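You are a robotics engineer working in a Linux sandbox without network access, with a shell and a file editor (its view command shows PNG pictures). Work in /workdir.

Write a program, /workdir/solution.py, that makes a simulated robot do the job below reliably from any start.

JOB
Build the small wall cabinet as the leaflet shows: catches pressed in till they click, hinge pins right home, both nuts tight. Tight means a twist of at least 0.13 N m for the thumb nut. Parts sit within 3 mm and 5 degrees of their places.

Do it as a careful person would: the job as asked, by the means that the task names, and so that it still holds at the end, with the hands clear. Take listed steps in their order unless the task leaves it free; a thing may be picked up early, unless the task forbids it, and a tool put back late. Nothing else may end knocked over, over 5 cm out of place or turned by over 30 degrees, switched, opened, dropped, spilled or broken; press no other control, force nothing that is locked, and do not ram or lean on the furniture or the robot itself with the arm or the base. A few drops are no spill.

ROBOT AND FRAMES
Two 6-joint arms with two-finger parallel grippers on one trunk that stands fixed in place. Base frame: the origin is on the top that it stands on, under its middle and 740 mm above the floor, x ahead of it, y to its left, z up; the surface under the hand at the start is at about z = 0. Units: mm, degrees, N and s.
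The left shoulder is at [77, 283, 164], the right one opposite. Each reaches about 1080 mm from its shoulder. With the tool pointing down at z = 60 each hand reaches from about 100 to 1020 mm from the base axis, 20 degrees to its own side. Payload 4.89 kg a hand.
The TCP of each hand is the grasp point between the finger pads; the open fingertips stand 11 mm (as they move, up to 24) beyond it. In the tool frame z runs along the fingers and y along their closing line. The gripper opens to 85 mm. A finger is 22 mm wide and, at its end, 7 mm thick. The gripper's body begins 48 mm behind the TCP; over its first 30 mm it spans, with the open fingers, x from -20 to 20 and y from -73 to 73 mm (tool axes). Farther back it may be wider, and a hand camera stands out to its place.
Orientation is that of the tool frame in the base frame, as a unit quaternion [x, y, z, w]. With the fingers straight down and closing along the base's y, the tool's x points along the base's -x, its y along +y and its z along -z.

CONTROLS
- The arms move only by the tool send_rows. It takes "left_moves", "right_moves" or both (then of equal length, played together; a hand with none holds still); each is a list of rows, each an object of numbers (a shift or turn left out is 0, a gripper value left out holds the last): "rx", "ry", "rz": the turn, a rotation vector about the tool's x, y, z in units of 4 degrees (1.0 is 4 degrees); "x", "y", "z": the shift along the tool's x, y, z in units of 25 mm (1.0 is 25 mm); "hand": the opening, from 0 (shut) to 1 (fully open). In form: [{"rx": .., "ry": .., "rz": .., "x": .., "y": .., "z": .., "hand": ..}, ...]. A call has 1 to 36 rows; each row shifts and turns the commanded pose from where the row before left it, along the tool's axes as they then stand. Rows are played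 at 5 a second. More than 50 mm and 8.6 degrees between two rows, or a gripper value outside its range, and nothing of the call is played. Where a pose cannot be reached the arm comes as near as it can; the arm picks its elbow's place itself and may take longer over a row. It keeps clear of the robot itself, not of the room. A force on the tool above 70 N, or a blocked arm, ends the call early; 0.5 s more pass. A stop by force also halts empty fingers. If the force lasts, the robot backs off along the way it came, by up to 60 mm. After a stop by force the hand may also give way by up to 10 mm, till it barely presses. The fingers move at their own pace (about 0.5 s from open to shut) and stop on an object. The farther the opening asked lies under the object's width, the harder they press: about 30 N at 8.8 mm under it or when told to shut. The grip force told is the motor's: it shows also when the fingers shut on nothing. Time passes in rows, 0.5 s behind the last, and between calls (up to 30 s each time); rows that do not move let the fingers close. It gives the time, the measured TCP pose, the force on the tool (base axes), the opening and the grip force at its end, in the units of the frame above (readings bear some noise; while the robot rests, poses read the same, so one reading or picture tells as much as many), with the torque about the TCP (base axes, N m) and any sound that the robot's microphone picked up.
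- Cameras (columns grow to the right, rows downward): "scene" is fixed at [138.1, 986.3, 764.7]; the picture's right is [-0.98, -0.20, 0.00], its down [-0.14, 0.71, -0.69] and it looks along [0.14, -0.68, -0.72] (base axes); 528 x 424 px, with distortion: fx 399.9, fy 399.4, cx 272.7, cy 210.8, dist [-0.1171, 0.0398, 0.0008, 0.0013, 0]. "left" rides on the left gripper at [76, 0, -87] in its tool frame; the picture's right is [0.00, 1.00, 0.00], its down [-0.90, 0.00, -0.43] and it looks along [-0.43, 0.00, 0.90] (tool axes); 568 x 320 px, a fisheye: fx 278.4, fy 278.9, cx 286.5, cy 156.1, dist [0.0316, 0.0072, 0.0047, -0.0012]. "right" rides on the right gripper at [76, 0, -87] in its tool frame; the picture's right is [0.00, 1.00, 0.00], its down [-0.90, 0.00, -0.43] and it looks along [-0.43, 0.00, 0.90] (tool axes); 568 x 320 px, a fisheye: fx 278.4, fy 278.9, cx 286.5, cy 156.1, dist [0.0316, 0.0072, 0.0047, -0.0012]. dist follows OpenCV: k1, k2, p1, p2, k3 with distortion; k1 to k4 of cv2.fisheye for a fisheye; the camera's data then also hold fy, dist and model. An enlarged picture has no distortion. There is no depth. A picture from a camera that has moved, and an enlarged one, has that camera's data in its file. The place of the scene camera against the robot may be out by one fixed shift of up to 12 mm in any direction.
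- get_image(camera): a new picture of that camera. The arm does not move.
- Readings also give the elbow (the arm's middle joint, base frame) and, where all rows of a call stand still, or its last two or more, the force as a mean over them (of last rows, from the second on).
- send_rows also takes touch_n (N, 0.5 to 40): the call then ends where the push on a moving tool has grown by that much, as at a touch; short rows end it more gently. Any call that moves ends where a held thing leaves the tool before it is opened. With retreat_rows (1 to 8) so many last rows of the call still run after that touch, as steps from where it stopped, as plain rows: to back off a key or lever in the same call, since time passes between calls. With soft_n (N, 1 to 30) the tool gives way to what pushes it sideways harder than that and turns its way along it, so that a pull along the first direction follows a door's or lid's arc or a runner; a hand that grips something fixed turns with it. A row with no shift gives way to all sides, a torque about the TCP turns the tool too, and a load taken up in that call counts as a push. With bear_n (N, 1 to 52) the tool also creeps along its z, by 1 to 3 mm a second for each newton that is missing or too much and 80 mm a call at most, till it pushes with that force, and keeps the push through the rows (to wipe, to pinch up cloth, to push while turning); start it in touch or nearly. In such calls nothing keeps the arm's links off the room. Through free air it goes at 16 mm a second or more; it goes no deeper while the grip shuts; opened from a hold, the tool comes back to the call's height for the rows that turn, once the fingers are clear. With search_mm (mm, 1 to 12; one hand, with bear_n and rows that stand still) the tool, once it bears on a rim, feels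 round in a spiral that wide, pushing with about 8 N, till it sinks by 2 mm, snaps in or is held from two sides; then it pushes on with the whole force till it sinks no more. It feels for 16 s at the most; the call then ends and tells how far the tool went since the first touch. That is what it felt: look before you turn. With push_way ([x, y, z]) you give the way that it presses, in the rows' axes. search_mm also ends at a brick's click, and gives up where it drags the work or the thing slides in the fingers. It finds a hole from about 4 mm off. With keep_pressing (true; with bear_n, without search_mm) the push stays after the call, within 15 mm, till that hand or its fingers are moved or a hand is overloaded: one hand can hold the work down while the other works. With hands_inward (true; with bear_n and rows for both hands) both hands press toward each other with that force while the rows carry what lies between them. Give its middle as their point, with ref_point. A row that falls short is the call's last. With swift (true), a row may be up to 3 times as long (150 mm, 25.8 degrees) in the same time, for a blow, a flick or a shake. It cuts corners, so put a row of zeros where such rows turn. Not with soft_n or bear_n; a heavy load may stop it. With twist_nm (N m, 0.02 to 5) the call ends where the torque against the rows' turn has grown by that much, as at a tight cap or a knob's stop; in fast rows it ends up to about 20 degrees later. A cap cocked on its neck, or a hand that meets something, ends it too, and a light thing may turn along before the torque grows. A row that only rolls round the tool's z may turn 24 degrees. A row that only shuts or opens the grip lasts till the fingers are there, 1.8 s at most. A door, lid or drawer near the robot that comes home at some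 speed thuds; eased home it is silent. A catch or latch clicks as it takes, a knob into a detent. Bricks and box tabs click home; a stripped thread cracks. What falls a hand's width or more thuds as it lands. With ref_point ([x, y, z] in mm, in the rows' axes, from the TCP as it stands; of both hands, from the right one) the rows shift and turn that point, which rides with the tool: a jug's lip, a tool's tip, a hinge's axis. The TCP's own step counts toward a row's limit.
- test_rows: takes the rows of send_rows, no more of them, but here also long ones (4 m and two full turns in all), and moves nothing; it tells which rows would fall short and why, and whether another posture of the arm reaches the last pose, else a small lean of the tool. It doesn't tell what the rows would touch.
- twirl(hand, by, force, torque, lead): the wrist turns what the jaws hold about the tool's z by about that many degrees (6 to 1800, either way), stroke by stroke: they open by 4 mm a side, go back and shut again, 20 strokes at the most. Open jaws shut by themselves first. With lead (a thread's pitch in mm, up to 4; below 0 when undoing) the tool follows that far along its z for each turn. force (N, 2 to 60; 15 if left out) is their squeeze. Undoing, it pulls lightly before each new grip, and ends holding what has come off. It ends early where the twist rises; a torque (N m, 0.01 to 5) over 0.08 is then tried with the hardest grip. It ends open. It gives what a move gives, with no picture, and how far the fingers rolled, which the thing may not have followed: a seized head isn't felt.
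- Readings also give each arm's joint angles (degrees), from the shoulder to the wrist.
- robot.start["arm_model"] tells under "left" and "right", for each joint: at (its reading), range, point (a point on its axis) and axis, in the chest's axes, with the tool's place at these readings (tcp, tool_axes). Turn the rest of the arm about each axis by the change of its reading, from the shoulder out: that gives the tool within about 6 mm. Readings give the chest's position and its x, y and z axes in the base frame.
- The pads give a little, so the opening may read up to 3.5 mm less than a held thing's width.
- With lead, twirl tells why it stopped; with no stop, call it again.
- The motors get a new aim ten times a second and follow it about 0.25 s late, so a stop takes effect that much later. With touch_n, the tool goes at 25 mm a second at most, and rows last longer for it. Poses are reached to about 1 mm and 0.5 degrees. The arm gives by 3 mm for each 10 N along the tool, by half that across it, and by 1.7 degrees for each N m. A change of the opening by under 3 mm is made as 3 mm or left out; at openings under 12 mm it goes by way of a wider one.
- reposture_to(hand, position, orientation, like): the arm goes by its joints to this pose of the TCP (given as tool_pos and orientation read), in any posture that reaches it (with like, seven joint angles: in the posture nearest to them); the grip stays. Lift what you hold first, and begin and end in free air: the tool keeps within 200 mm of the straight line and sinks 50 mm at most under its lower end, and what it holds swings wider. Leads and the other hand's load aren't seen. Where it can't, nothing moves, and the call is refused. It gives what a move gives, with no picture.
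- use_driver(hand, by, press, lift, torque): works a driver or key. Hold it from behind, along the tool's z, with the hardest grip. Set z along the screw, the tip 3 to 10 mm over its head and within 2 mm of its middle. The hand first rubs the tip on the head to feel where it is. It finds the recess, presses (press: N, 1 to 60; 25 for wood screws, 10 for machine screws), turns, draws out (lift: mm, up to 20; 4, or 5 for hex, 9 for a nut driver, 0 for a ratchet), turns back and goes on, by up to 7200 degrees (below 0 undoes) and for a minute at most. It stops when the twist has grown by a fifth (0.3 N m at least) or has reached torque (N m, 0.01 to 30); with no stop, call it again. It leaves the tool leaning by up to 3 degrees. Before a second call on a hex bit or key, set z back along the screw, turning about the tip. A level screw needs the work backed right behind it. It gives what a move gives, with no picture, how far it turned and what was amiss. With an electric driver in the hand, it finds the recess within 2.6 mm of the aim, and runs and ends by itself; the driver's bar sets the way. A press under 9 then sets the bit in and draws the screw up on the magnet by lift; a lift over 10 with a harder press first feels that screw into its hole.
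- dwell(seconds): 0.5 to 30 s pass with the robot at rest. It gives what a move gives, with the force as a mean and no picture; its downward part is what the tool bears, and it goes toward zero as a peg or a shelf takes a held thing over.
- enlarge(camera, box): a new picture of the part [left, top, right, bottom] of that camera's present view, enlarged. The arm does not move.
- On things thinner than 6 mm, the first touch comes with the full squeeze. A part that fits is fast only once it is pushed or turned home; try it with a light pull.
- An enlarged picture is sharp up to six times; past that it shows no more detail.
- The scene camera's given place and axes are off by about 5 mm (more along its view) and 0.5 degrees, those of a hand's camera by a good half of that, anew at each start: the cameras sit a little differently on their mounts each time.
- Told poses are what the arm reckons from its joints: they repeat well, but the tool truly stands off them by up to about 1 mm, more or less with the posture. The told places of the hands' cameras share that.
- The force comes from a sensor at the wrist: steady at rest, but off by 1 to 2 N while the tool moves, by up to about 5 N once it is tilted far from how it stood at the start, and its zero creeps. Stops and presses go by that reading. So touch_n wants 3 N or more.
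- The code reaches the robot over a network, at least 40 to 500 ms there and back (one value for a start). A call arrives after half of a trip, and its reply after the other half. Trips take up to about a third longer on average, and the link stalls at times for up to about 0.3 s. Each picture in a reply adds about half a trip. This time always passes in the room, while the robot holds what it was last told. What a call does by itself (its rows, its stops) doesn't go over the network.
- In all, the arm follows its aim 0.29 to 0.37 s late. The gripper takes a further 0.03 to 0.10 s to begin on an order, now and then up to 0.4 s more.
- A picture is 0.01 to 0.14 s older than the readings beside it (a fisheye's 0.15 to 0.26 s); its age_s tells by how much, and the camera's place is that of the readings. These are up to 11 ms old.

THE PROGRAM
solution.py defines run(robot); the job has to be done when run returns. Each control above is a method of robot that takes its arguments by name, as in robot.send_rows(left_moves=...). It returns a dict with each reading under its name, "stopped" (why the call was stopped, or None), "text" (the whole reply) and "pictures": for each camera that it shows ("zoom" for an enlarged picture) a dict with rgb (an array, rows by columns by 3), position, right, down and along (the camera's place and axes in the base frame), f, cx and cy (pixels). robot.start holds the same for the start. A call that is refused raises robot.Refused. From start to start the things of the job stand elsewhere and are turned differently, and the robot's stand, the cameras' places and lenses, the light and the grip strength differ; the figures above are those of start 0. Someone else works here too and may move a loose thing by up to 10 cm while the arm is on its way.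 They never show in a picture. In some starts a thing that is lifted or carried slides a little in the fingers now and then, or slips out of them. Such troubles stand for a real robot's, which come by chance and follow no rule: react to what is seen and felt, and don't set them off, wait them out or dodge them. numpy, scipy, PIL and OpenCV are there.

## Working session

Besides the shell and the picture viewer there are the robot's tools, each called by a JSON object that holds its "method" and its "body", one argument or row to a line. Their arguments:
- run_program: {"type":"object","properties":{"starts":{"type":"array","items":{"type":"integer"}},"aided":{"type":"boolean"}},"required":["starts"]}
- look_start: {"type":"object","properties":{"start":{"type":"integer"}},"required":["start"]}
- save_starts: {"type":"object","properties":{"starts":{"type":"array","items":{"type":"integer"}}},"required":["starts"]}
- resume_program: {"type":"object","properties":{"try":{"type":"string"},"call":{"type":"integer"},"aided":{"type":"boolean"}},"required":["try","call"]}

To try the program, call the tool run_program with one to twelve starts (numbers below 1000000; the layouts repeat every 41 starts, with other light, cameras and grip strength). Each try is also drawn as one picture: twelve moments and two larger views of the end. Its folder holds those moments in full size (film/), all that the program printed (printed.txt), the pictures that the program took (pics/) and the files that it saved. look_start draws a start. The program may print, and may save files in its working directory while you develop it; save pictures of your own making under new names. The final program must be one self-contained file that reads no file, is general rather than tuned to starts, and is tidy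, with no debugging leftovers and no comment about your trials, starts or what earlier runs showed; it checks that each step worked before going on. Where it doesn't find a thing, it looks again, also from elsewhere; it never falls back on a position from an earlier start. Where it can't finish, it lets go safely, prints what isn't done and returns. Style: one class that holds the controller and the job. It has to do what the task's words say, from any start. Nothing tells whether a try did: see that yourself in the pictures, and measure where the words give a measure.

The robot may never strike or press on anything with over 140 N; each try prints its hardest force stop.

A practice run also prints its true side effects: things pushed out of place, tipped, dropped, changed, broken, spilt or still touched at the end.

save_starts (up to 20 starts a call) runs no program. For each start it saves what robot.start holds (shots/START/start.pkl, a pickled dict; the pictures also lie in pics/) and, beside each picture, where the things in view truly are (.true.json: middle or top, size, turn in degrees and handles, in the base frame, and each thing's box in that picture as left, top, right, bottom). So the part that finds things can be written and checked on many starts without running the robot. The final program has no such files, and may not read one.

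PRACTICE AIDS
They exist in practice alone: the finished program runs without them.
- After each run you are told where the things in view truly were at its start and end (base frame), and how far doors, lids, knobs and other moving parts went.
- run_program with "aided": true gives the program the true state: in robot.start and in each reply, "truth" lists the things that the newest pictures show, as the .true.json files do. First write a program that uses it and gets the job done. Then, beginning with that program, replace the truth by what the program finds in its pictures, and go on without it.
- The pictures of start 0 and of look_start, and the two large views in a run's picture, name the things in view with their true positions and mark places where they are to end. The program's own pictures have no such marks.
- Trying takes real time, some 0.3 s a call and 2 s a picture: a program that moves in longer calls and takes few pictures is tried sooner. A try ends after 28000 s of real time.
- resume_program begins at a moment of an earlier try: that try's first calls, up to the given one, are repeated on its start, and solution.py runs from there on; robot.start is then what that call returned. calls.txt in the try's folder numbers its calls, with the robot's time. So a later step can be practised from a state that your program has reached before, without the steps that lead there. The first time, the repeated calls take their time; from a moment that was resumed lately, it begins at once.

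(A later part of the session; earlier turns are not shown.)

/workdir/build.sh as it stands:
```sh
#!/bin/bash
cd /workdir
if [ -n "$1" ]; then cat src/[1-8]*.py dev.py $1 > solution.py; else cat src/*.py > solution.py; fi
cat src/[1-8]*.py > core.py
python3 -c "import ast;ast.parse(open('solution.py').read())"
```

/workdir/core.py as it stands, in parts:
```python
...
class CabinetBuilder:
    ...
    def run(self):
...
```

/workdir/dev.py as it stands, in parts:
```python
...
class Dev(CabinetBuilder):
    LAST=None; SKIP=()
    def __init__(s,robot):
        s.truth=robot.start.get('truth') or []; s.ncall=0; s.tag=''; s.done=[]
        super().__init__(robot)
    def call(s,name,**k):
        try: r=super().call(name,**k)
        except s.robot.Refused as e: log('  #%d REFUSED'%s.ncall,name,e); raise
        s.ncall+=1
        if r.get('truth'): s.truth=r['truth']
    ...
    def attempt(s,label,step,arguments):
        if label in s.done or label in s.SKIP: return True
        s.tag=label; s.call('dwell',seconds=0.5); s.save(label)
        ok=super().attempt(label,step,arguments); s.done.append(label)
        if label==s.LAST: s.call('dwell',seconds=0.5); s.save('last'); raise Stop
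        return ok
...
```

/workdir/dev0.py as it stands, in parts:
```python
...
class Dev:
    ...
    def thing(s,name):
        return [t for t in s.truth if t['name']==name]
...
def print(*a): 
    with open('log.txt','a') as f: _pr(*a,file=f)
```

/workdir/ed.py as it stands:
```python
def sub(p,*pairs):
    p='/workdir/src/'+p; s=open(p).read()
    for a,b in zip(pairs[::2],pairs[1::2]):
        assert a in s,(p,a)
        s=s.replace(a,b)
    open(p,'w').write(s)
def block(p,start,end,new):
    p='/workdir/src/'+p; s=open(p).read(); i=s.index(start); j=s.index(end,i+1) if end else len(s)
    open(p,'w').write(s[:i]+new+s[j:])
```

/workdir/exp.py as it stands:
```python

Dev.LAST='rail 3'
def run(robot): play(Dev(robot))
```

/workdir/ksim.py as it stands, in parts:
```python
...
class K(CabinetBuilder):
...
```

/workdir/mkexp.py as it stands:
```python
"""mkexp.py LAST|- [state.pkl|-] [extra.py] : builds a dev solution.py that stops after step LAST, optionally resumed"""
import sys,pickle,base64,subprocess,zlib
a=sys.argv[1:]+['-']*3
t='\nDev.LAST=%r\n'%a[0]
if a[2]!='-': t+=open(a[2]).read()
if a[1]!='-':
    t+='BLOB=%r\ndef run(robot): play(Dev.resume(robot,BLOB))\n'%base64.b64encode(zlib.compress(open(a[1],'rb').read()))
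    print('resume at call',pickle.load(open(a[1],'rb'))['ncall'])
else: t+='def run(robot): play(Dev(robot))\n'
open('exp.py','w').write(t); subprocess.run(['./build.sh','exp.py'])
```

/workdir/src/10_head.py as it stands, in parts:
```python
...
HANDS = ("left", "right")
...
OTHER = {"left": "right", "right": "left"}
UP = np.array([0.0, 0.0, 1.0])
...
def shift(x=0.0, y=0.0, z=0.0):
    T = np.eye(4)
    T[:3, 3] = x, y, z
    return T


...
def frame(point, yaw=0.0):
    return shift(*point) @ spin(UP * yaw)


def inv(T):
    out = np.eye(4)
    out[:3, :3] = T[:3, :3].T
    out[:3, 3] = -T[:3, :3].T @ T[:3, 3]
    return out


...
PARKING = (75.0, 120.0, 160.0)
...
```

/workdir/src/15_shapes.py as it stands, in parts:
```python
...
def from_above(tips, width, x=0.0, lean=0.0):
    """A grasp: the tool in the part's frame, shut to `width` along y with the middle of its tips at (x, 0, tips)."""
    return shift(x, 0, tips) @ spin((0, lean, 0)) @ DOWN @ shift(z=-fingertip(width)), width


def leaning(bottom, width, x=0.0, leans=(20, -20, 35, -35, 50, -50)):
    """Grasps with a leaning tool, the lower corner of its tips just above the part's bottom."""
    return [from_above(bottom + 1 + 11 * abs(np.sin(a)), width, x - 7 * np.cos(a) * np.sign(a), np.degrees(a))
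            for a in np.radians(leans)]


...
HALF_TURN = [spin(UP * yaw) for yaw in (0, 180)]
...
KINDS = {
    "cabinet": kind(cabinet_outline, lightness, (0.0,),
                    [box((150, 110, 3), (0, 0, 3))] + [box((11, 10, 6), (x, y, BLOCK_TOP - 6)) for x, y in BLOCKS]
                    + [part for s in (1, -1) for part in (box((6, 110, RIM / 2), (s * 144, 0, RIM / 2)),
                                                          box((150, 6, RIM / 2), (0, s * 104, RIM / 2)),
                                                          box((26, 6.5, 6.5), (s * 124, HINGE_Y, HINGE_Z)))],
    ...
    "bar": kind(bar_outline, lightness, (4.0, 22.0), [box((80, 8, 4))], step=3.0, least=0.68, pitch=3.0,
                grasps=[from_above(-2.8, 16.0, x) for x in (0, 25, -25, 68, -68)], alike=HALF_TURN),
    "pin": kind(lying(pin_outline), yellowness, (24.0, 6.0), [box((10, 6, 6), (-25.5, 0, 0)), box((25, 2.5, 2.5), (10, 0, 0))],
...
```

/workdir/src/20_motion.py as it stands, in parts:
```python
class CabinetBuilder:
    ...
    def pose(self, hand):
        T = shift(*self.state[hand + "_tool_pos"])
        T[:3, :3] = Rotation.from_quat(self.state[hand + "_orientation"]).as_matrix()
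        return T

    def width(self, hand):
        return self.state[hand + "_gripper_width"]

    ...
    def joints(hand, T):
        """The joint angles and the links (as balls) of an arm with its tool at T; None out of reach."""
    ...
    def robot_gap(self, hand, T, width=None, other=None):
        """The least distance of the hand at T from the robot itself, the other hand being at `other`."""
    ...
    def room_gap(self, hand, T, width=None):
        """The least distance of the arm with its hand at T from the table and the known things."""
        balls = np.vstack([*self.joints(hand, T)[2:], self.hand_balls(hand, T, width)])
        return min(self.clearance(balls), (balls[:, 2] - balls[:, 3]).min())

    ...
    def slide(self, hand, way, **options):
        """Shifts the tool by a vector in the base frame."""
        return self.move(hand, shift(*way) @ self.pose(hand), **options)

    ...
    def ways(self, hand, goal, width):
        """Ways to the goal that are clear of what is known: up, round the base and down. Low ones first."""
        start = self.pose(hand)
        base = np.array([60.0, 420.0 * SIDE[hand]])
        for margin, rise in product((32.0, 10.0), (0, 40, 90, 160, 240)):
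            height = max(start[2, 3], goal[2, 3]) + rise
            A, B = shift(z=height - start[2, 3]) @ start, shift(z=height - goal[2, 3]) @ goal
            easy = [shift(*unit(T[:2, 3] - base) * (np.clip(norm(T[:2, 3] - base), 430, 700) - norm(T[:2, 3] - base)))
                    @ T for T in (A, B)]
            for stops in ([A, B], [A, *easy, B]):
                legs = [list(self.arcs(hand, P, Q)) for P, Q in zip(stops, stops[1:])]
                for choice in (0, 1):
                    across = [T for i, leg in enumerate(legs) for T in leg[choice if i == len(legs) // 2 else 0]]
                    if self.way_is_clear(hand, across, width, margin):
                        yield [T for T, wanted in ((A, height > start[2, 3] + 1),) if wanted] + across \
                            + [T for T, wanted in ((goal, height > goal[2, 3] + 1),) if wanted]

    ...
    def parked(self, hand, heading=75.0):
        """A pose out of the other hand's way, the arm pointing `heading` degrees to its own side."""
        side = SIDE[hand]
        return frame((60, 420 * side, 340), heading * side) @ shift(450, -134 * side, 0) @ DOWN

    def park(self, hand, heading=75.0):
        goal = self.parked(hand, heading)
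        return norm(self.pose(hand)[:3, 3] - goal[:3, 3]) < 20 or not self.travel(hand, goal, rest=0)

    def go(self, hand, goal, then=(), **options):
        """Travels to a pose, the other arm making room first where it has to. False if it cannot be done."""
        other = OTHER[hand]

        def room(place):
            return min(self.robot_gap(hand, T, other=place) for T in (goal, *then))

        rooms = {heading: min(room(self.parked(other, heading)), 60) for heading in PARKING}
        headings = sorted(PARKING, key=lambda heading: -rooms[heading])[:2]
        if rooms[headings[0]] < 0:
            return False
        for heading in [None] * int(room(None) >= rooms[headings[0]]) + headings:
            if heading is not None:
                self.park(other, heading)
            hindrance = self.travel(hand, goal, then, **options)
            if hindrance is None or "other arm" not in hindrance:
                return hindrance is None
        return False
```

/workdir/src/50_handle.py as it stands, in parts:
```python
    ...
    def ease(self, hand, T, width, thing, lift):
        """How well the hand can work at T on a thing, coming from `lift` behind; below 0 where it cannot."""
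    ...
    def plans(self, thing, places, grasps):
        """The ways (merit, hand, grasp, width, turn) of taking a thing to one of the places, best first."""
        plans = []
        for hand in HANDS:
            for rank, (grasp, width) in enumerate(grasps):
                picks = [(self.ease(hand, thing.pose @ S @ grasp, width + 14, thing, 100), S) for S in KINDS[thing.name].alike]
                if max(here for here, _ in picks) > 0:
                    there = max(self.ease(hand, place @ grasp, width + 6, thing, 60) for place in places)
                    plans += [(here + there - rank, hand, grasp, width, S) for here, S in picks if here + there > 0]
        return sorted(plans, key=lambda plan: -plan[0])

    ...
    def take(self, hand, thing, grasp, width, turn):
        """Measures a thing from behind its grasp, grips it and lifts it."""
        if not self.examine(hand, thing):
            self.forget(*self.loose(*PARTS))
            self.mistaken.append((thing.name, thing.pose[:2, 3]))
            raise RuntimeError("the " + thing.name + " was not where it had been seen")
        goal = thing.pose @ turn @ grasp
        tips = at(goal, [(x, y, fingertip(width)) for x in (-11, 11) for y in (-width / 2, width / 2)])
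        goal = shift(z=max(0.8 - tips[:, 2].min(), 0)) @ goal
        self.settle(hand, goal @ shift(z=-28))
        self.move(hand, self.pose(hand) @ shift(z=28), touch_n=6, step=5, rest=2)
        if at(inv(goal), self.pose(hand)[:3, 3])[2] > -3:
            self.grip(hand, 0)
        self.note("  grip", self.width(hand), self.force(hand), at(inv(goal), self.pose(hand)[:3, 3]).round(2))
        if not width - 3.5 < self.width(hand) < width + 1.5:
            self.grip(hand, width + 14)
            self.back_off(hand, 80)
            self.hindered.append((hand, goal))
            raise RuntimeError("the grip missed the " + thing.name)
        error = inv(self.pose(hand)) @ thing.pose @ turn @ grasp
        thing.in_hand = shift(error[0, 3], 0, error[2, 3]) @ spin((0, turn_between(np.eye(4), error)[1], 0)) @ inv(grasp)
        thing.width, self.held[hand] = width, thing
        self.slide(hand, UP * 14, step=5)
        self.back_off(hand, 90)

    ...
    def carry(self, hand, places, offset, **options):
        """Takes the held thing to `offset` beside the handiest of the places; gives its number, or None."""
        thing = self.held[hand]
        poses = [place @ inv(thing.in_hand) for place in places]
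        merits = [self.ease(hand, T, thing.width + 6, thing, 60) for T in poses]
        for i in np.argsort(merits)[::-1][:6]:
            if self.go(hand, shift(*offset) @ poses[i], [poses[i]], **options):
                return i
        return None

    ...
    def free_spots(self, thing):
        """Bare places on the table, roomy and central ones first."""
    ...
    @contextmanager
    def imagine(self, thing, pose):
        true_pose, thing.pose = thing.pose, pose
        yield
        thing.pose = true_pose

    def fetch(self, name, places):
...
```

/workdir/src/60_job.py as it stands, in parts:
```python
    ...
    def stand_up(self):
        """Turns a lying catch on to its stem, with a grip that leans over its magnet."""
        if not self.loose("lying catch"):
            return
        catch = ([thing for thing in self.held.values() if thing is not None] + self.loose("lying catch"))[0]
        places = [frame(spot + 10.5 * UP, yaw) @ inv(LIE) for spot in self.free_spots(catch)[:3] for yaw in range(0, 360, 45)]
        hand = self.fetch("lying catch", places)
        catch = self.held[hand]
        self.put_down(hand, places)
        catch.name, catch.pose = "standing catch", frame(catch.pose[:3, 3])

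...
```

```bash
cd /workdir && cat ksim.py kall.sh kplot.py lg.sh show.py ed.py off.py
```

```text
"""kinematic stand-in: checks only the planning (reach, ways, relays) on the seen layouts"""
from off import *
import time, io, contextlib
L=pickle.load(open('layouts.pkl','rb'))
class Rb:
    start=R.start
    class Refused(Exception): pass
class K(CabinetBuilder):
    def __init__(s,n):
        super().__init__(Rb); s.state=dict(s.state,stopped=None,text=''); s.out=[]; s.tests=0; s.bad=0; s.rows=0; s.n=n
        rng=np.random.default_rng(n); T=L[n]
        for t in T:
            k=t['name'].split()[-1]; c=np.array(t['centre']); y=t['yaw']
            if k=='cabinet': s.cabinet=s.add(k,frame((*c[:2],0),y)@shift(0,6.75,0))
            elif k=='door': s.add(k,frame((*c[:2],30),y)@shift(0,6.75,0))
            elif k in('shelf','divider','bar'): s.add(k,frame(c,y))
            elif k=='rail': s.add(k,frame(c,y+90))
            elif k in('nut','spacer'): s.add(k,frame((*c[:2],{'nut':8.5,'spacer':10}[k]+10*(c[2]>14))))
            elif k=='catch': s.add('lying catch',frame(c,y+180)) if c[2]<9 else s.add('standing catch',frame((*c[:2],12.5)))
            elif k=='leaflet': s.add(k,frame((c[0]-81,c[1],0)))
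        P=[np.array(t['centre']) for t in T if t['name'].endswith('pin')] or [np.array([215.,333,24]),np.array([215.,11,24])]
        for a,b in (P,P[::-1]): s.add('pin',frame(a,np.degrees(np.arctan2(*(b-a)[1::-1]))))
        if not s.loose('leaflet'): s.add('leaflet',frame((max(at(s.cabinet.pose,corners('cabinet'))[:,0].max()+20,540),s.cabinet.pose[1,3]+20,0)))
        s.add_fixtures([])
        for k in('nut','spacer'):
            while s.missing(k):
                p=np.r_[rng.uniform((70,0),(330,450)),KINDS[k].heights[0]]
                if s.clearance(np.array([[*p,10]]))>15 and norm(p[:2]-(60,420))>100 and norm(p[:2])>120: s.add(k,frame(p))
        pts=np.array([(x,y,0.) for x in range(130,560,25) for y in range(-400,420,25)])
        s.bare_places=np.array([p for p in pts if s.clearance(np.array([[p[0],p[1],25,0]]))>30 and min(norm(p[:2]-(60,420)),norm(p[:2]-(60,-420)))>130])
        s.calibrated={'left','right'}
        for h,p,y in (('left',(260,400,380),-60),('right',(400,-170,300),0)): s.put(h,frame(p,y)@DOWN)
    def put(s,h,T): s.state[h+'_tool_pos']=T[:3,3].copy(); s.state[h+'_orientation']=Rotation.from_matrix(T[:3,:3]).as_quat()
    def judge(s,h,T,w):
        a=s.joints(h,T)
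        if a is None: return 'joint'
        g=s.gripper_balls(w).copy(); g[:3,3]+=12; g[3:6,3]-=10; g[6:15,3]-=8; g[23:32,3]-=8; B=np.vstack([a[3]-(0,0,0,8),np.c_[at(T,g[:,:3]),g[:,3]]])
        if a[0][2]>159 or s.gap(B,a[1])<25: return "the robot's body"
        B=np.vstack([B,a[2],a[1][-8:]])
        if s.gap(B,MAST0)<12: return "the robot's body"
        o=OTHER[h]; O=s.pose(o); b=s.joints(o,O); g=s.gripper_balls(s.width(o))
        if s.gap(B,np.vstack([*b[1:],np.c_[at(O,g[:,:3]),g[:,3]]]))<24: return 'the other arm'
    def call(s,name,**k):
        s.state=dict(s.state,stopped=None,text='heard: snap')
        if name=='twirl': s.state['stopped']='the twist at the wrist rose to the torque asked for'
        if name not in('send_rows','test_rows'): return s.state
        h='left' if 'left_moves' in k else 'right'; T=s.pose(h); w=s.width(h); s.tests+=name=='test_rows'
        for r in k[h+'_moves']:
            T1=T@shift(*[25*r.get(a,0) for a in 'xyz'])@spin([4*r.get('r'+a,0) for a in 'xyz'])
            if 'hand' in r: w=r['hand']*85 or s.want
            if r and (name=='test_rows' or len(k[h+'_moves'])<8):
                why=s.judge(h,T1,w)
                if why:
                    if name=='test_rows': s.bad+=1; return dict(text='fall short '+why)
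                    s.out.append('SHORT(%s)'%why); s.state['text']='out of reach'; break
            T=T1
        if name=='test_rows': return dict(text='every row is in reach')
        s.rows+=len(k[h+'_moves']); s.put(h,T); s.state[h+'_gripper_width']=w; return s.state
    def take(s,hand,thing,grasp,width,turn): s.want=width; return super().take(hand,thing,grasp,width,turn)
    def lower(s,hand,goal,*a,**k): return super().lower(hand,goal,beyond=0)
    want=12.
    def settle(s,hand,goal,*a,**k): s.move(hand,goal)
    def examine(s,*a): return True
    def shoot(s,*a): return None
    def find_cabinet(s,*a): return True
    def measure_held(s,*a): return True
    def inspect(s,*a): return True
    def measure_door(s,hand): return s.pose(hand)@s.held[hand].in_hand
    def survey(s): raise RuntimeError('survey')
    def note(s,*w):
        if w[0]=='pick': s.out.append(''.join(x[0] for x in w[1].split())[:2].ljust(1)+w[1][1]*(' ' not in w[1])+w[2][0].upper()+(str(w[5]) if w[5] else ''))
        if w[0]=='SETBACK': s.out.append('!'+w[1]+':'+str(w[2])[:28]+'!')
        if w[0]=='pull': s.out.append('pull%d'%w[1][0])
MAST0=beads((-10,0,20),(-200,0,800),45,30)
if __name__=='__main__':
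    for n in map(int,sys.argv[1:]):
        s=K(n); t0=time.time()
        with contextlib.redirect_stdout(io.StringIO()) as f: s.run()
        import itertools
        print(n,'OK' if 'built' in f.getvalue() else 'FAIL','%.0fs t%d/%d r%d'%(time.time()-t0,s.bad,s.tests,s.rows),*[k for k,_ in itertools.groupby(s.out,lambda x:x if x[0] in '!S' else object()) for k in [next(_)]],flush=True)
#!/bin/bash
export OMP_NUM_THREADS=1 OPENBLAS_NUM_THREADS=1
python3 ksim.py $(seq 0 2 29) > o1.txt 2>&1 & python3 ksim.py $(seq 1 2 29) > o2.txt 2>&1; wait; sort -n o1.txt o2.txt | cut -c1-${W:-260}
from ksim import *
def plot(s,size=520):
    im=Image.new('RGB',(size,size),(60,80,50)); d=ImageDraw.Draw(im); k=size/1500
    P=lambda p:((800-p[1])*k,(1100-p[0])*k)
    for t in s.things:
        for c,h in KINDS[t.name].boxes:
            pts=at(t.pose@c,np.reshape(np.meshgrid(*[(-1,1)]*3),(3,-1)).T*h)[:,:2].astype(np.float32)
            d.polygon([P(p) for p in cv2.convexHull(pts)[:,0]],outline=(255,80,80) if 'catch' in t.name else (255,255,0) if t.name=='bar' else (220,220,220))
    for y in(420,-420): u,v=P((60,y)); d.ellipse([u-76*k,v-76*k,u+76*k,v+76*k],outline=(0,200,255))
    for p in s.bare_places: d.point(P(p),fill=(0,255,0))
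    d.text((3,3),str(s.n)); return im.crop((0,size*.25,size,size*.8))
if __name__=='__main__': sheet([plot(K(int(n)),800) for n in sys.argv[1:]],cols=2,size=800); im=Image.open('view/a.png'); rows=im.height//800; o=Image.new('RGB',(1600,440*rows)); [o.paste(im.crop((0,800*r,1600,800*r+440)),(0,440*r)) for r in range(rows)]; o.save('view/a.png')
#!/bin/bash
# lg.sh run from to : condensed log
sed -n "/$2/,/${3:-NEVER}/p" runs/$1/log.txt | sed -E 's/np\.float64\(([^)]*)\)/\1/g; s/array\(//g; s/ +/ /g; s/stopped in row [0-9]+ \((left|right) hand\): //; s/send_ //; s/, /,/g' | grep -v " stock " | cut -c1-${W:-210}
from off import *
# show.py cols size run:calls ...
ims=[];labs=[]
for a in sys.argv[3:]:
    run,_,c=a.partition(':'); raw=run.endswith('!'); run=glob.glob('runs/'+run.rstrip('!'))[0]
    for p in pick(run,[int(x) for x in c.split(',') if x]): ims.append(p['rgb'] if raw else overlay(p)); labs.append('%s #%d %s'%(run[5:],p['call'],p['tag']))
sheet(ims,cols=int(sys.argv[1]),size=int(sys.argv[2]),labels=labs)
def sub(p,*pairs):
    p='/workdir/src/'+p; s=open(p).read()
    for a,b in zip(pairs[::2],pairs[1::2]):
        assert a in s,(p,a)
        s=s.replace(a,b)
    open(p,'w').write(s)
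def block(p,start,end,new):
    p='/workdir/src/'+p; s=open(p).read(); i=s.index(start); j=s.index(end,i+1) if end else len(s)
    open(p,'w').write(s[:i]+new+s[j:])
import glob, pickle, os, sys, json
import numpy as np, cv2
from PIL import Image, ImageDraw
from core import *
np.set_printoptions(precision=2, suppress=True, linewidth=170)
class R: start=pickle.load(open('/workdir/shots/9/start.pkl','rb'))
def builder(): return CabinetBuilder(R)
def shots(run):
    fs=sorted(glob.glob(run+'/p[0-9]*.pkl'),key=lambda f:int(os.path.basename(f)[1:-4])); ims=sorted(glob.glob(run+'/pics/*zoom.png'),key=lambda f:int(os.path.basename(f).split('_')[0]))
    out=[]
    for f,i in zip(fs,ims[len(ims)-len(fs):]):
        p=pickle.load(open(f,'rb')); p['rgb']=np.array(Image.open(i).convert('RGB'),np.float32); p['file']=i; out.append(p)
        if 'free' in p: p['free']=np.unpackbits(p['free']).reshape(568,568)
        else:
            s=builder(); s.state=dict(s.state); h=p['hand']; o=OTHER[h]; s.state[h+'_gripper_width']=p['width']; T=s.parked(o)
            s.state[o+'_tool_pos']=T[:3,3]; s.state[o+'_orientation']=Rotation.from_matrix(T[:3,:3]).as_quat(); p['free']=s.free_view(p)
    return out
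def draw(s,p,items,scale=1,crop=None):
    im=Image.fromarray(p['rgb'].astype('u1')).resize((568*scale,568*scale),Image.BICUBIC); d=ImageDraw.Draw(im); allp=[]
    for T,outline,*col in items:
        Tc=inv(s.camera(p))@T; e=outline(inv(Tc)[:3,3]); P=at(Tc,e[:,:3]); ok=s.in_sight(p,P)
        for (u,v),o in zip((s.project(p,P)+.5)*scale-.5,ok):
            d.ellipse([u-.6,v-.6,u+.6,v+.6],fill=(col[0] if col else (255,0,0)) if o else (0,120,255)); allp.append((u,v))
    if crop:
        a=np.array(allp); c=(a.min(0)+a.max(0))/2; im=im.crop((c[0]-crop,c[1]-crop,c[0]+crop,c[1]+crop))
    return im
def sheet(ims,out='view/a.png',cols=4,size=400,labels=None):
    rows=(len(ims)+cols-1)//cols; M=Image.new('RGB',(cols*size,rows*size))
    for k,i in enumerate(ims):
        if isinstance(i,np.ndarray): i=Image.fromarray(i.clip(0,255).astype('u1'))
        i=i.resize((size,size*i.height//i.width),Image.LANCZOS)
        if labels: ImageDraw.Draw(i).text((3,3),str(labels[k]),fill=(255,255,0))
        M.paste(i,(k%cols*size,k//cols*size))
    M.save(out)
def truth_cab(p):
    c=[t for t in p['truth'] if t['name']=='small cabinet'][0]
    return frame((*c['centre'][:2],0),c['yaw'])@shift(0,6.75,0)
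def overlay(p,names=None,scale=2):
    s=builder(); s.mount[p['hand']]=p['mount']; items=[]
    for n,pose,seat,in_hand,held in p['things']:
        if KINDS[n].outline and (names is None or n in names): items.append((p['tool']@in_hand if held else pose,KINDS[n].outline,(0,255,0) if held else (255,0,0)))
    return draw(s,p,items,scale)
def pick(run,calls): 
    P={p['call']:p for p in shots(run)}; return [P[c] for c in calls] if calls else list(P.values())
```

```bash
cd /workdir && cat > dbg.py <<'E'
from ksim import *
n=int(sys.argv[1]); s=K(n)
oc=s.carry; ot=s.travel
def travel(hand,goal,then=(),**o):
    ws=len(list(islice(s.ways(hand,goal,s.width(hand)),4)))
    r=ot(hand,goal,then,**o)
    if r: 
        a=s.joints(hand,goal)
        print('  travel',hand,goal[:3,3].round(),'z',goal[:3,2].round(2),'ways',ws,r,'| q',None if a is None else a[0].round(),'rg %.0f'%s.robot_gap(hand,goal), 'room %.0f'%(s.room_gap(hand,goal) if a else -1),'from q',s.joints(hand,s.pose(hand))[0].round(), 'rg %.0f'%s.robot_gap(hand,s.pose(hand)))
    return r
s.travel=travel
oa=s.attempt
def attempt(label,step,a):
    print(label); return oa(label,step,a)
s.attempt=attempt
s.run()
E
for n in 4 23; do python3 dbg.py $n 2>&1 | awk '!seen[$0]++' | head -40 | cut -c1-230; done
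```

```text
looking over the table
making room
catch 1
  travel left [ 130. -257.   73.] z [-0.   -0.64 -0.77] ways 0 the other arm or a thing | q [ 68.  31. 116. 185.  76. -18.] rg 75 room 45 from q [106.  -2. 144. 126. 138. -69.] rg 46
  travel left [ 130. -182.   73.] z [-0.   -0.64 -0.77] ways 2 fall short the robot's body | q [ 64.  25. 129. 191.  74. -21.] rg 74 room 45 from q [106.  -2. 144. 126. 138. -69.] rg 46
  travel left [ 148. -275.   73.] z [-0.64  0.   -0.77] ways 0 the other arm or a thing | q [  60.   42.   76.   95.   56. -127.] rg 79 room 45 from q [106.  -2. 144. 126. 138. -69.] rg 46
  travel left [ 148. -275.   73.] z [-0.64  0.   -0.77] ways 0 the other arm or a thing | q [  60.   42.   76.   95.   56. -127.] rg 83 room 45 from q [106.  -2. 144. 126. 138. -69.] rg 46
  travel left [ 143. -213.   73.] z [-0.45  0.45 -0.77] ways 0 the other arm or a thing | q [  65.   47.   64.   72.   77. -164.] rg 86 room 40 from q [106.  -2. 144. 126. 138. -69.] rg 46
  travel left [ 143. -213.   73.] z [-0.45  0.45 -0.77] ways 0 the other arm or a thing | q [  65.   47.   64.   72.   77. -164.] rg 78 room 40 from q [106.  -2. 144. 126. 138. -69.] rg 46
  travel left [ 112. -200.   73.] z [ 0.64  0.   -0.77] ways 0 the other arm or a thing | q [ 87.  33. 101. 136. 130.  86.] rg 25 room 45 from q [106.  -2. 144. 126. 138. -69.] rg 46
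  travel left [ 143. -288.   73.] z [-0.45  0.45 -0.77] ways 0 the other arm or a thing | q [  68.   59.   41.   62.   76. -162.] rg 27 room 45 from q [106.  -2. 144. 126. 138. -69.] rg 46
  travel left [ 143. -288.   73.] z [-0.45  0.45 -0.77] ways 0 the other arm or a thing | q [  68.   59.   41.   62.   76. -162.] rg 15 room 45 from q [106.  -2. 144. 126. 138. -69.] rg 46
catch 1: no way to put the lying catch down
Not done: catch 1, catch 2, shelf 1, shelf 2, divider, rail 1, rail 2, rail 3, door, hinge pin 1, hinge pin 2, spacer 1, spacer 2, pull bar, nut 1, nut 2
clearing the left hand
  travel left [ 148. -275.   70.] z [-0.77  0.   -0.64] ways 0 the other arm or a thing | q [58. 46. 72. 86. 49. 46.] rg 85 room 45 from q [106.  -2. 144. 126. 138. -69.] rg 46
clearing the right hand
looking over the table
making room
catch 1
catch 2
  travel left [ 65. -89.  89.] z [ 0.11  0.76 -0.64] ways 4 fall short the robot's body | q [ 81.  38.  78.  68. 103. -11.] rg 63 room 67 from q [ 37.  24.  91. 115.  90.  23.] rg 206
shelf 1
shelf 2
divider
rail 1
rail 2
rail 3
door
  travel right [397. 123. 223.] z [-0.  0. -1.] ways 0 the other arm or a thing | q [ 46.  20.  85. 105.  90. -58.] rg 65 room 93 from q [56. 49. 45. 94. 90. 28.] rg -34
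  travel right [397. 123. 223.] z [-0.  0. -1.] ways 0 the other arm or a thing | q [ 46.  20.  85. 105.  90. -58.] rg 158 room 93 from q [56. 49. 45. 94. 90. 28.] rg -23
  travel right [436. 113. 223.] z [-0.  0. -1.] ways 0 the other arm or a thing | q [ 43.  22.  82. 104.  90. -61.] rg 186 room 93 from q [56. 49. 45. 94. 90. 28.] rg -23
  travel right [436. 113. 223.] z [-0.  0. -1.] ways 0 the other arm or a thing | q [ 43.  22.  82. 104.  90. -61.] rg 89 room 93 from q [56. 49. 45. 94. 90. 28.] rg -34
  travel right [465. 106. 223.] z [-0.  0. -1.] ways 0 the other arm or a thing | q [ 41.  23.  80. 103.  90. -63.] rg 203 room 93 from q [56. 49. 45. 94. 90. 28.] rg -23
  travel right [465. 106. 223.] z [-0.  0. -1.] ways 0 the other arm or a thing | q [ 41.  23.  80. 103.  90. -63.] rg 110 room 93 from q [56. 49. 45. 94. 90. 28.] rg -34
  travel right [523.  91. 153.] z [-0.  0. -1.] ways 0 the other arm or a thing | q [ 37.  30.  81. 111.  90. -67.] rg 202 room 17 from q [56. 49. 45. 94. 90. 28.] rg -23
  travel right [523.  91. 153.] z [-0.  0. -1.] ways 0 the other arm or a thing | q [ 37.  30.  81. 111.  90. -67.] rg 161 room 17 from q [56. 49. 45. 94. 90. 28.] rg -34
door: no way to the cabinet with the door
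Not done: door, hinge pin 1, hinge pin 2, spacer 1, spacer 2, pull bar, nut 1, nut 2
clearing the left hand
clearing the right hand
  travel right [ 157. -110.  113.] z [-0. -0. -1.] ways 0 the other arm or a thing | q [  48.  -18.  141.  123.   90. -160.] rg 37 room 20 from q [56. 49. 45. 94. 90. 28.] rg -34
  travel right [ 157. -110.  113.] z [-0. -0. -1.] ways 0 the other arm or a thing | q [  48.  -18.  141.  123.   90. -160.] rg 37 room 20 from q [56. 49. 45. 94. 90. 28.] rg -23
  travel right [ 82. -85. 113.] z [-0. -0. -1.] ways 0 the other arm or a thing | q [  63.  -16.  140.  124.   90. -145.] rg 31 room 14 from q [56. 49. 45. 94. 90. 28.] rg -23
  travel right [ 82. -85. 113.] z [-0. -0. -1.] ways 0 the other arm or a thing | q [  63.  -16.  140.  124.   90. -145.] rg 31 room 14 from q [56. 49. 45. 94. 90. 28.] rg -34
  travel right [178. 135. 113.] z [ 0.  0. -1.] ways 0 the other arm or a thing | q [ 64.  17. 106. 123.  90.  36.] rg 23 room 43 from q [56. 49. 45. 94. 90. 28.] rg -23
  travel right [178. 135. 113.] z [ 0.  0. -1.] ways 0 the other arm or a thing | q [ 64.  17. 106. 123.  90.  36.] rg 23 room 43 from q [56. 49. 45. 94. 90. 28.] rg -34
  travel right [ 295. -152.  113.] z [-0.  0. -1.] ways 0 the other arm or a thing | q [ 27. -12. 137. 125.  90. -91.] rg 19 room -9 from q [56. 49. 45. 94. 90. 28.] rg -23
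  travel right [ 295. -152.  113.] z [-0.  0. -1.] ways 0 the other arm or a thing | q [ 27. -12. 137. 125.  90. -91.] rg 19 room -9 from q [56. 49. 45. 94. 90. 28.] rg -34
  travel right [ 107. -135.  113.] z [-0. -0. -1.] ways 0 the other arm or a thing | q [  53.  -26.  145.  119.   90. -155.] rg 14 room 45 from q [56. 49. 45. 94. 90. 28.] rg -23
  travel right [ 107. -135.  113.] z [-0. -0. -1.] ways 0 the other arm or a thing | q [  53.  -26.  145.  119.   90. -155.] rg 14 room 45 from q [56. 49. 45. 94. 90. 28.] rg -34
  travel right [ 220. -127.  113.] z [-0.  0. -1.] ways 0 the other arm or a thing | q [ 38. -17. 140. 124.  90. -80.] rg 19 room 29 from q [56. 49. 45. 94. 90. 28.] rg -23
  travel right [ 220. -127.  113.] z [-0.  0. -1.] ways 0 the other arm or a thing | q [ 38. -17. 140. 124.  90. -80.] rg 19 room 29 from q [56. 49. 45. 94. 90. 28.] rg -34
clearing the right hand: no way to put the door down
```

```bash
cd /workdir && python3 - <<'E'
from ed import *
sub('20_motion.py','''            for stops in ([A, B], [A, *easy, B]):
''','''            swing = np.diff([np.degrees(np.arctan2(*(T[:2, 3] - base)[::-1])) for T in (A, B)])[0]
            swung = frame((*base, 0), swing) @ shift(*-base)
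            for stops in ([A, B], [A, *easy, B], [A, swung @ A, B], [A, inv(swung) @ B, B]):
''')
block('20_motion.py','    def go(self',None,'''    def parkings(self, hand, poses):
        """Where the other arm had best stand while the hand is at these poses; None for where it is."""
        def room(place):
            return min(self.robot_gap(hand, T, other=place) for T in poses)

        rooms = {heading: min(room(self.parked(OTHER[hand], heading)), 60) for heading in PARKING}
        headings = sorted(PARKING, key=lambda heading: -rooms[heading])[:2]
        return [None] * int(room(None) >= rooms[headings[0]]) + headings if rooms[headings[0]] >= 0 else []

    def go(self, hand, goal, then=(), **options):
        """Travels to a pose, the other arm making room first where it has to. False if it cannot be done."""
        for heading in self.parkings(hand, (goal, *then)):
            if heading is not None:
                self.park(OTHER[hand], heading)
            hindrance = self.travel(hand, goal, then, **options)
            if hindrance is None or "other arm" not in hindrance:
                return hindrance is None
        return False

''')
sub('50_handle.py','''                picks = [(self.ease(hand, thing.pose @ S @ grasp, width + 14, thing, 100), S) for S in KINDS[thing.name].alike]
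                if max(here for here, _ in picks) > 0:
                    there = max(self.ease(hand, place @ grasp, width + 6, thing, 60) for place in places)
''','''                with self.imagine(thing, thing.pose, hand, inv(grasp)):
                    picks = [(self.ease(hand, thing.pose @ S @ grasp, width + 14, thing, 100), S)
                             for S in KINDS[thing.name].alike]
                    there = max(self.ease(hand, place @ grasp, width + 6, thing, 60) for place in places) \\
                        if max(here for here, _ in picks) > 0 else -np.inf
''','''                    plans += [(here''','''                plans += [(here''',
'''    def imagine(self, thing, pose):
        true_pose, thing.pose = thing.pose, pose
        yield
        thing.pose = true_pose
''','''    def imagine(self, thing, pose, hand=None, in_hand=None):
        """Has a thing at a pose, or in a hand, for the time of planning."""
        truth = thing.pose, thing.in_hand, self.held
        thing.pose, thing.in_hand = pose, in_hand
        self.held = {h: thing if h == hand else self.held[h] for h in HANDS}
        yield
        thing.pose, thing.in_hand, self.held = truth
''','''        self.slide(hand, UP * 14, step=5)
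''','''        for heading in self.parkings(hand, [self.pose(hand) @ shift(z=-z) for z in (60, 104)])[:1]:
            if heading is not None and self.robot_gap(hand, self.pose(hand) @ shift(z=-104)) < 20:
                self.park(OTHER[hand], heading)
        self.slide(hand, UP * 14, step=5)
''',"np.argsort(merits)[::-1][:6]","np.argsort(merits)[::-1][:12]")
sub('15_shapes.py','''grasps=[from_above(-2.8, 16.0, x) for x in (0, 25, -25, 68, -68)], alike=HALF_TURN),''','''grasps=[from_above(-2.8, 16.0, x) for x in (0, 25, -25, 68, -68)], alike=HALF_TURN,
                makeshift=[grasp for x in (0, 68, -68) for grasp in leaning(-4, 16.0, x)]),''')
sub('60_job.py',"self.free_spots(catch)[:3]","self.free_spots(catch)[:4]")
E
./build.sh && export OMP_NUM_THREADS=1 && (python3 ksim.py 4 23 1 & python3 ksim.py 25 22 13; wait) | cut -c1-300
```

```text
25 OK 14s t0/49 r1735 scL lcL50 scL shL shL diR raL raL raL doL piL piR spL spL20 spL baL nuR nuR
4 OK 25s t0/56 r2064 lcL50 scL lcR20 lcR50 scL shL shL diR raL raL raL doL piL piR spR spR baL nuR nuR20 nuL
23 OK 17s t5/52 r1682 lcL50 scL lcL20 lcR50 scR shR shR diR raR raR raR doL piR piL spR spR baR nuR nuR
1 OK 29s t30/98 r2082 lcR50 scL lcR50 scL shL shL diR raL raL raL doL piL piR spL spR baR nuR nuL35 nuR
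22 OK 70s t48/110 r1702 lcL50 scL lcL50 scL shL shL diL raL raL raL doL piL piL18 SHORT(the robot's body) spL spL35 spL baR nuR nuR
13 OK 111s t56/150 r2351 lcR lcL50 scL lcR lcL50 scL shL shL diL raL raL raL doL piL piR spL spL baL nuL35 nuR nuR
```

```bash
cd /workdir && python3 - <<'E'
s=open('dev.py').read()
s=s.replace("""        if label==s.LAST:""","""        if not ok and s.GO_ON and not label.startswith(('look','clear')):
            print('SKIPPED',label); ok=True
            for h in HANDS:
                if s.held[h] is not None: super().attempt('x',s.let_go,(h,))
        if label==s.LAST:""").replace("LAST=None; SKIP=()","LAST=None; SKIP=(); GO_ON=True")
open('dev.py','w').write(s)
E
python3 mkexp.py -
```

```text
(no output)
```

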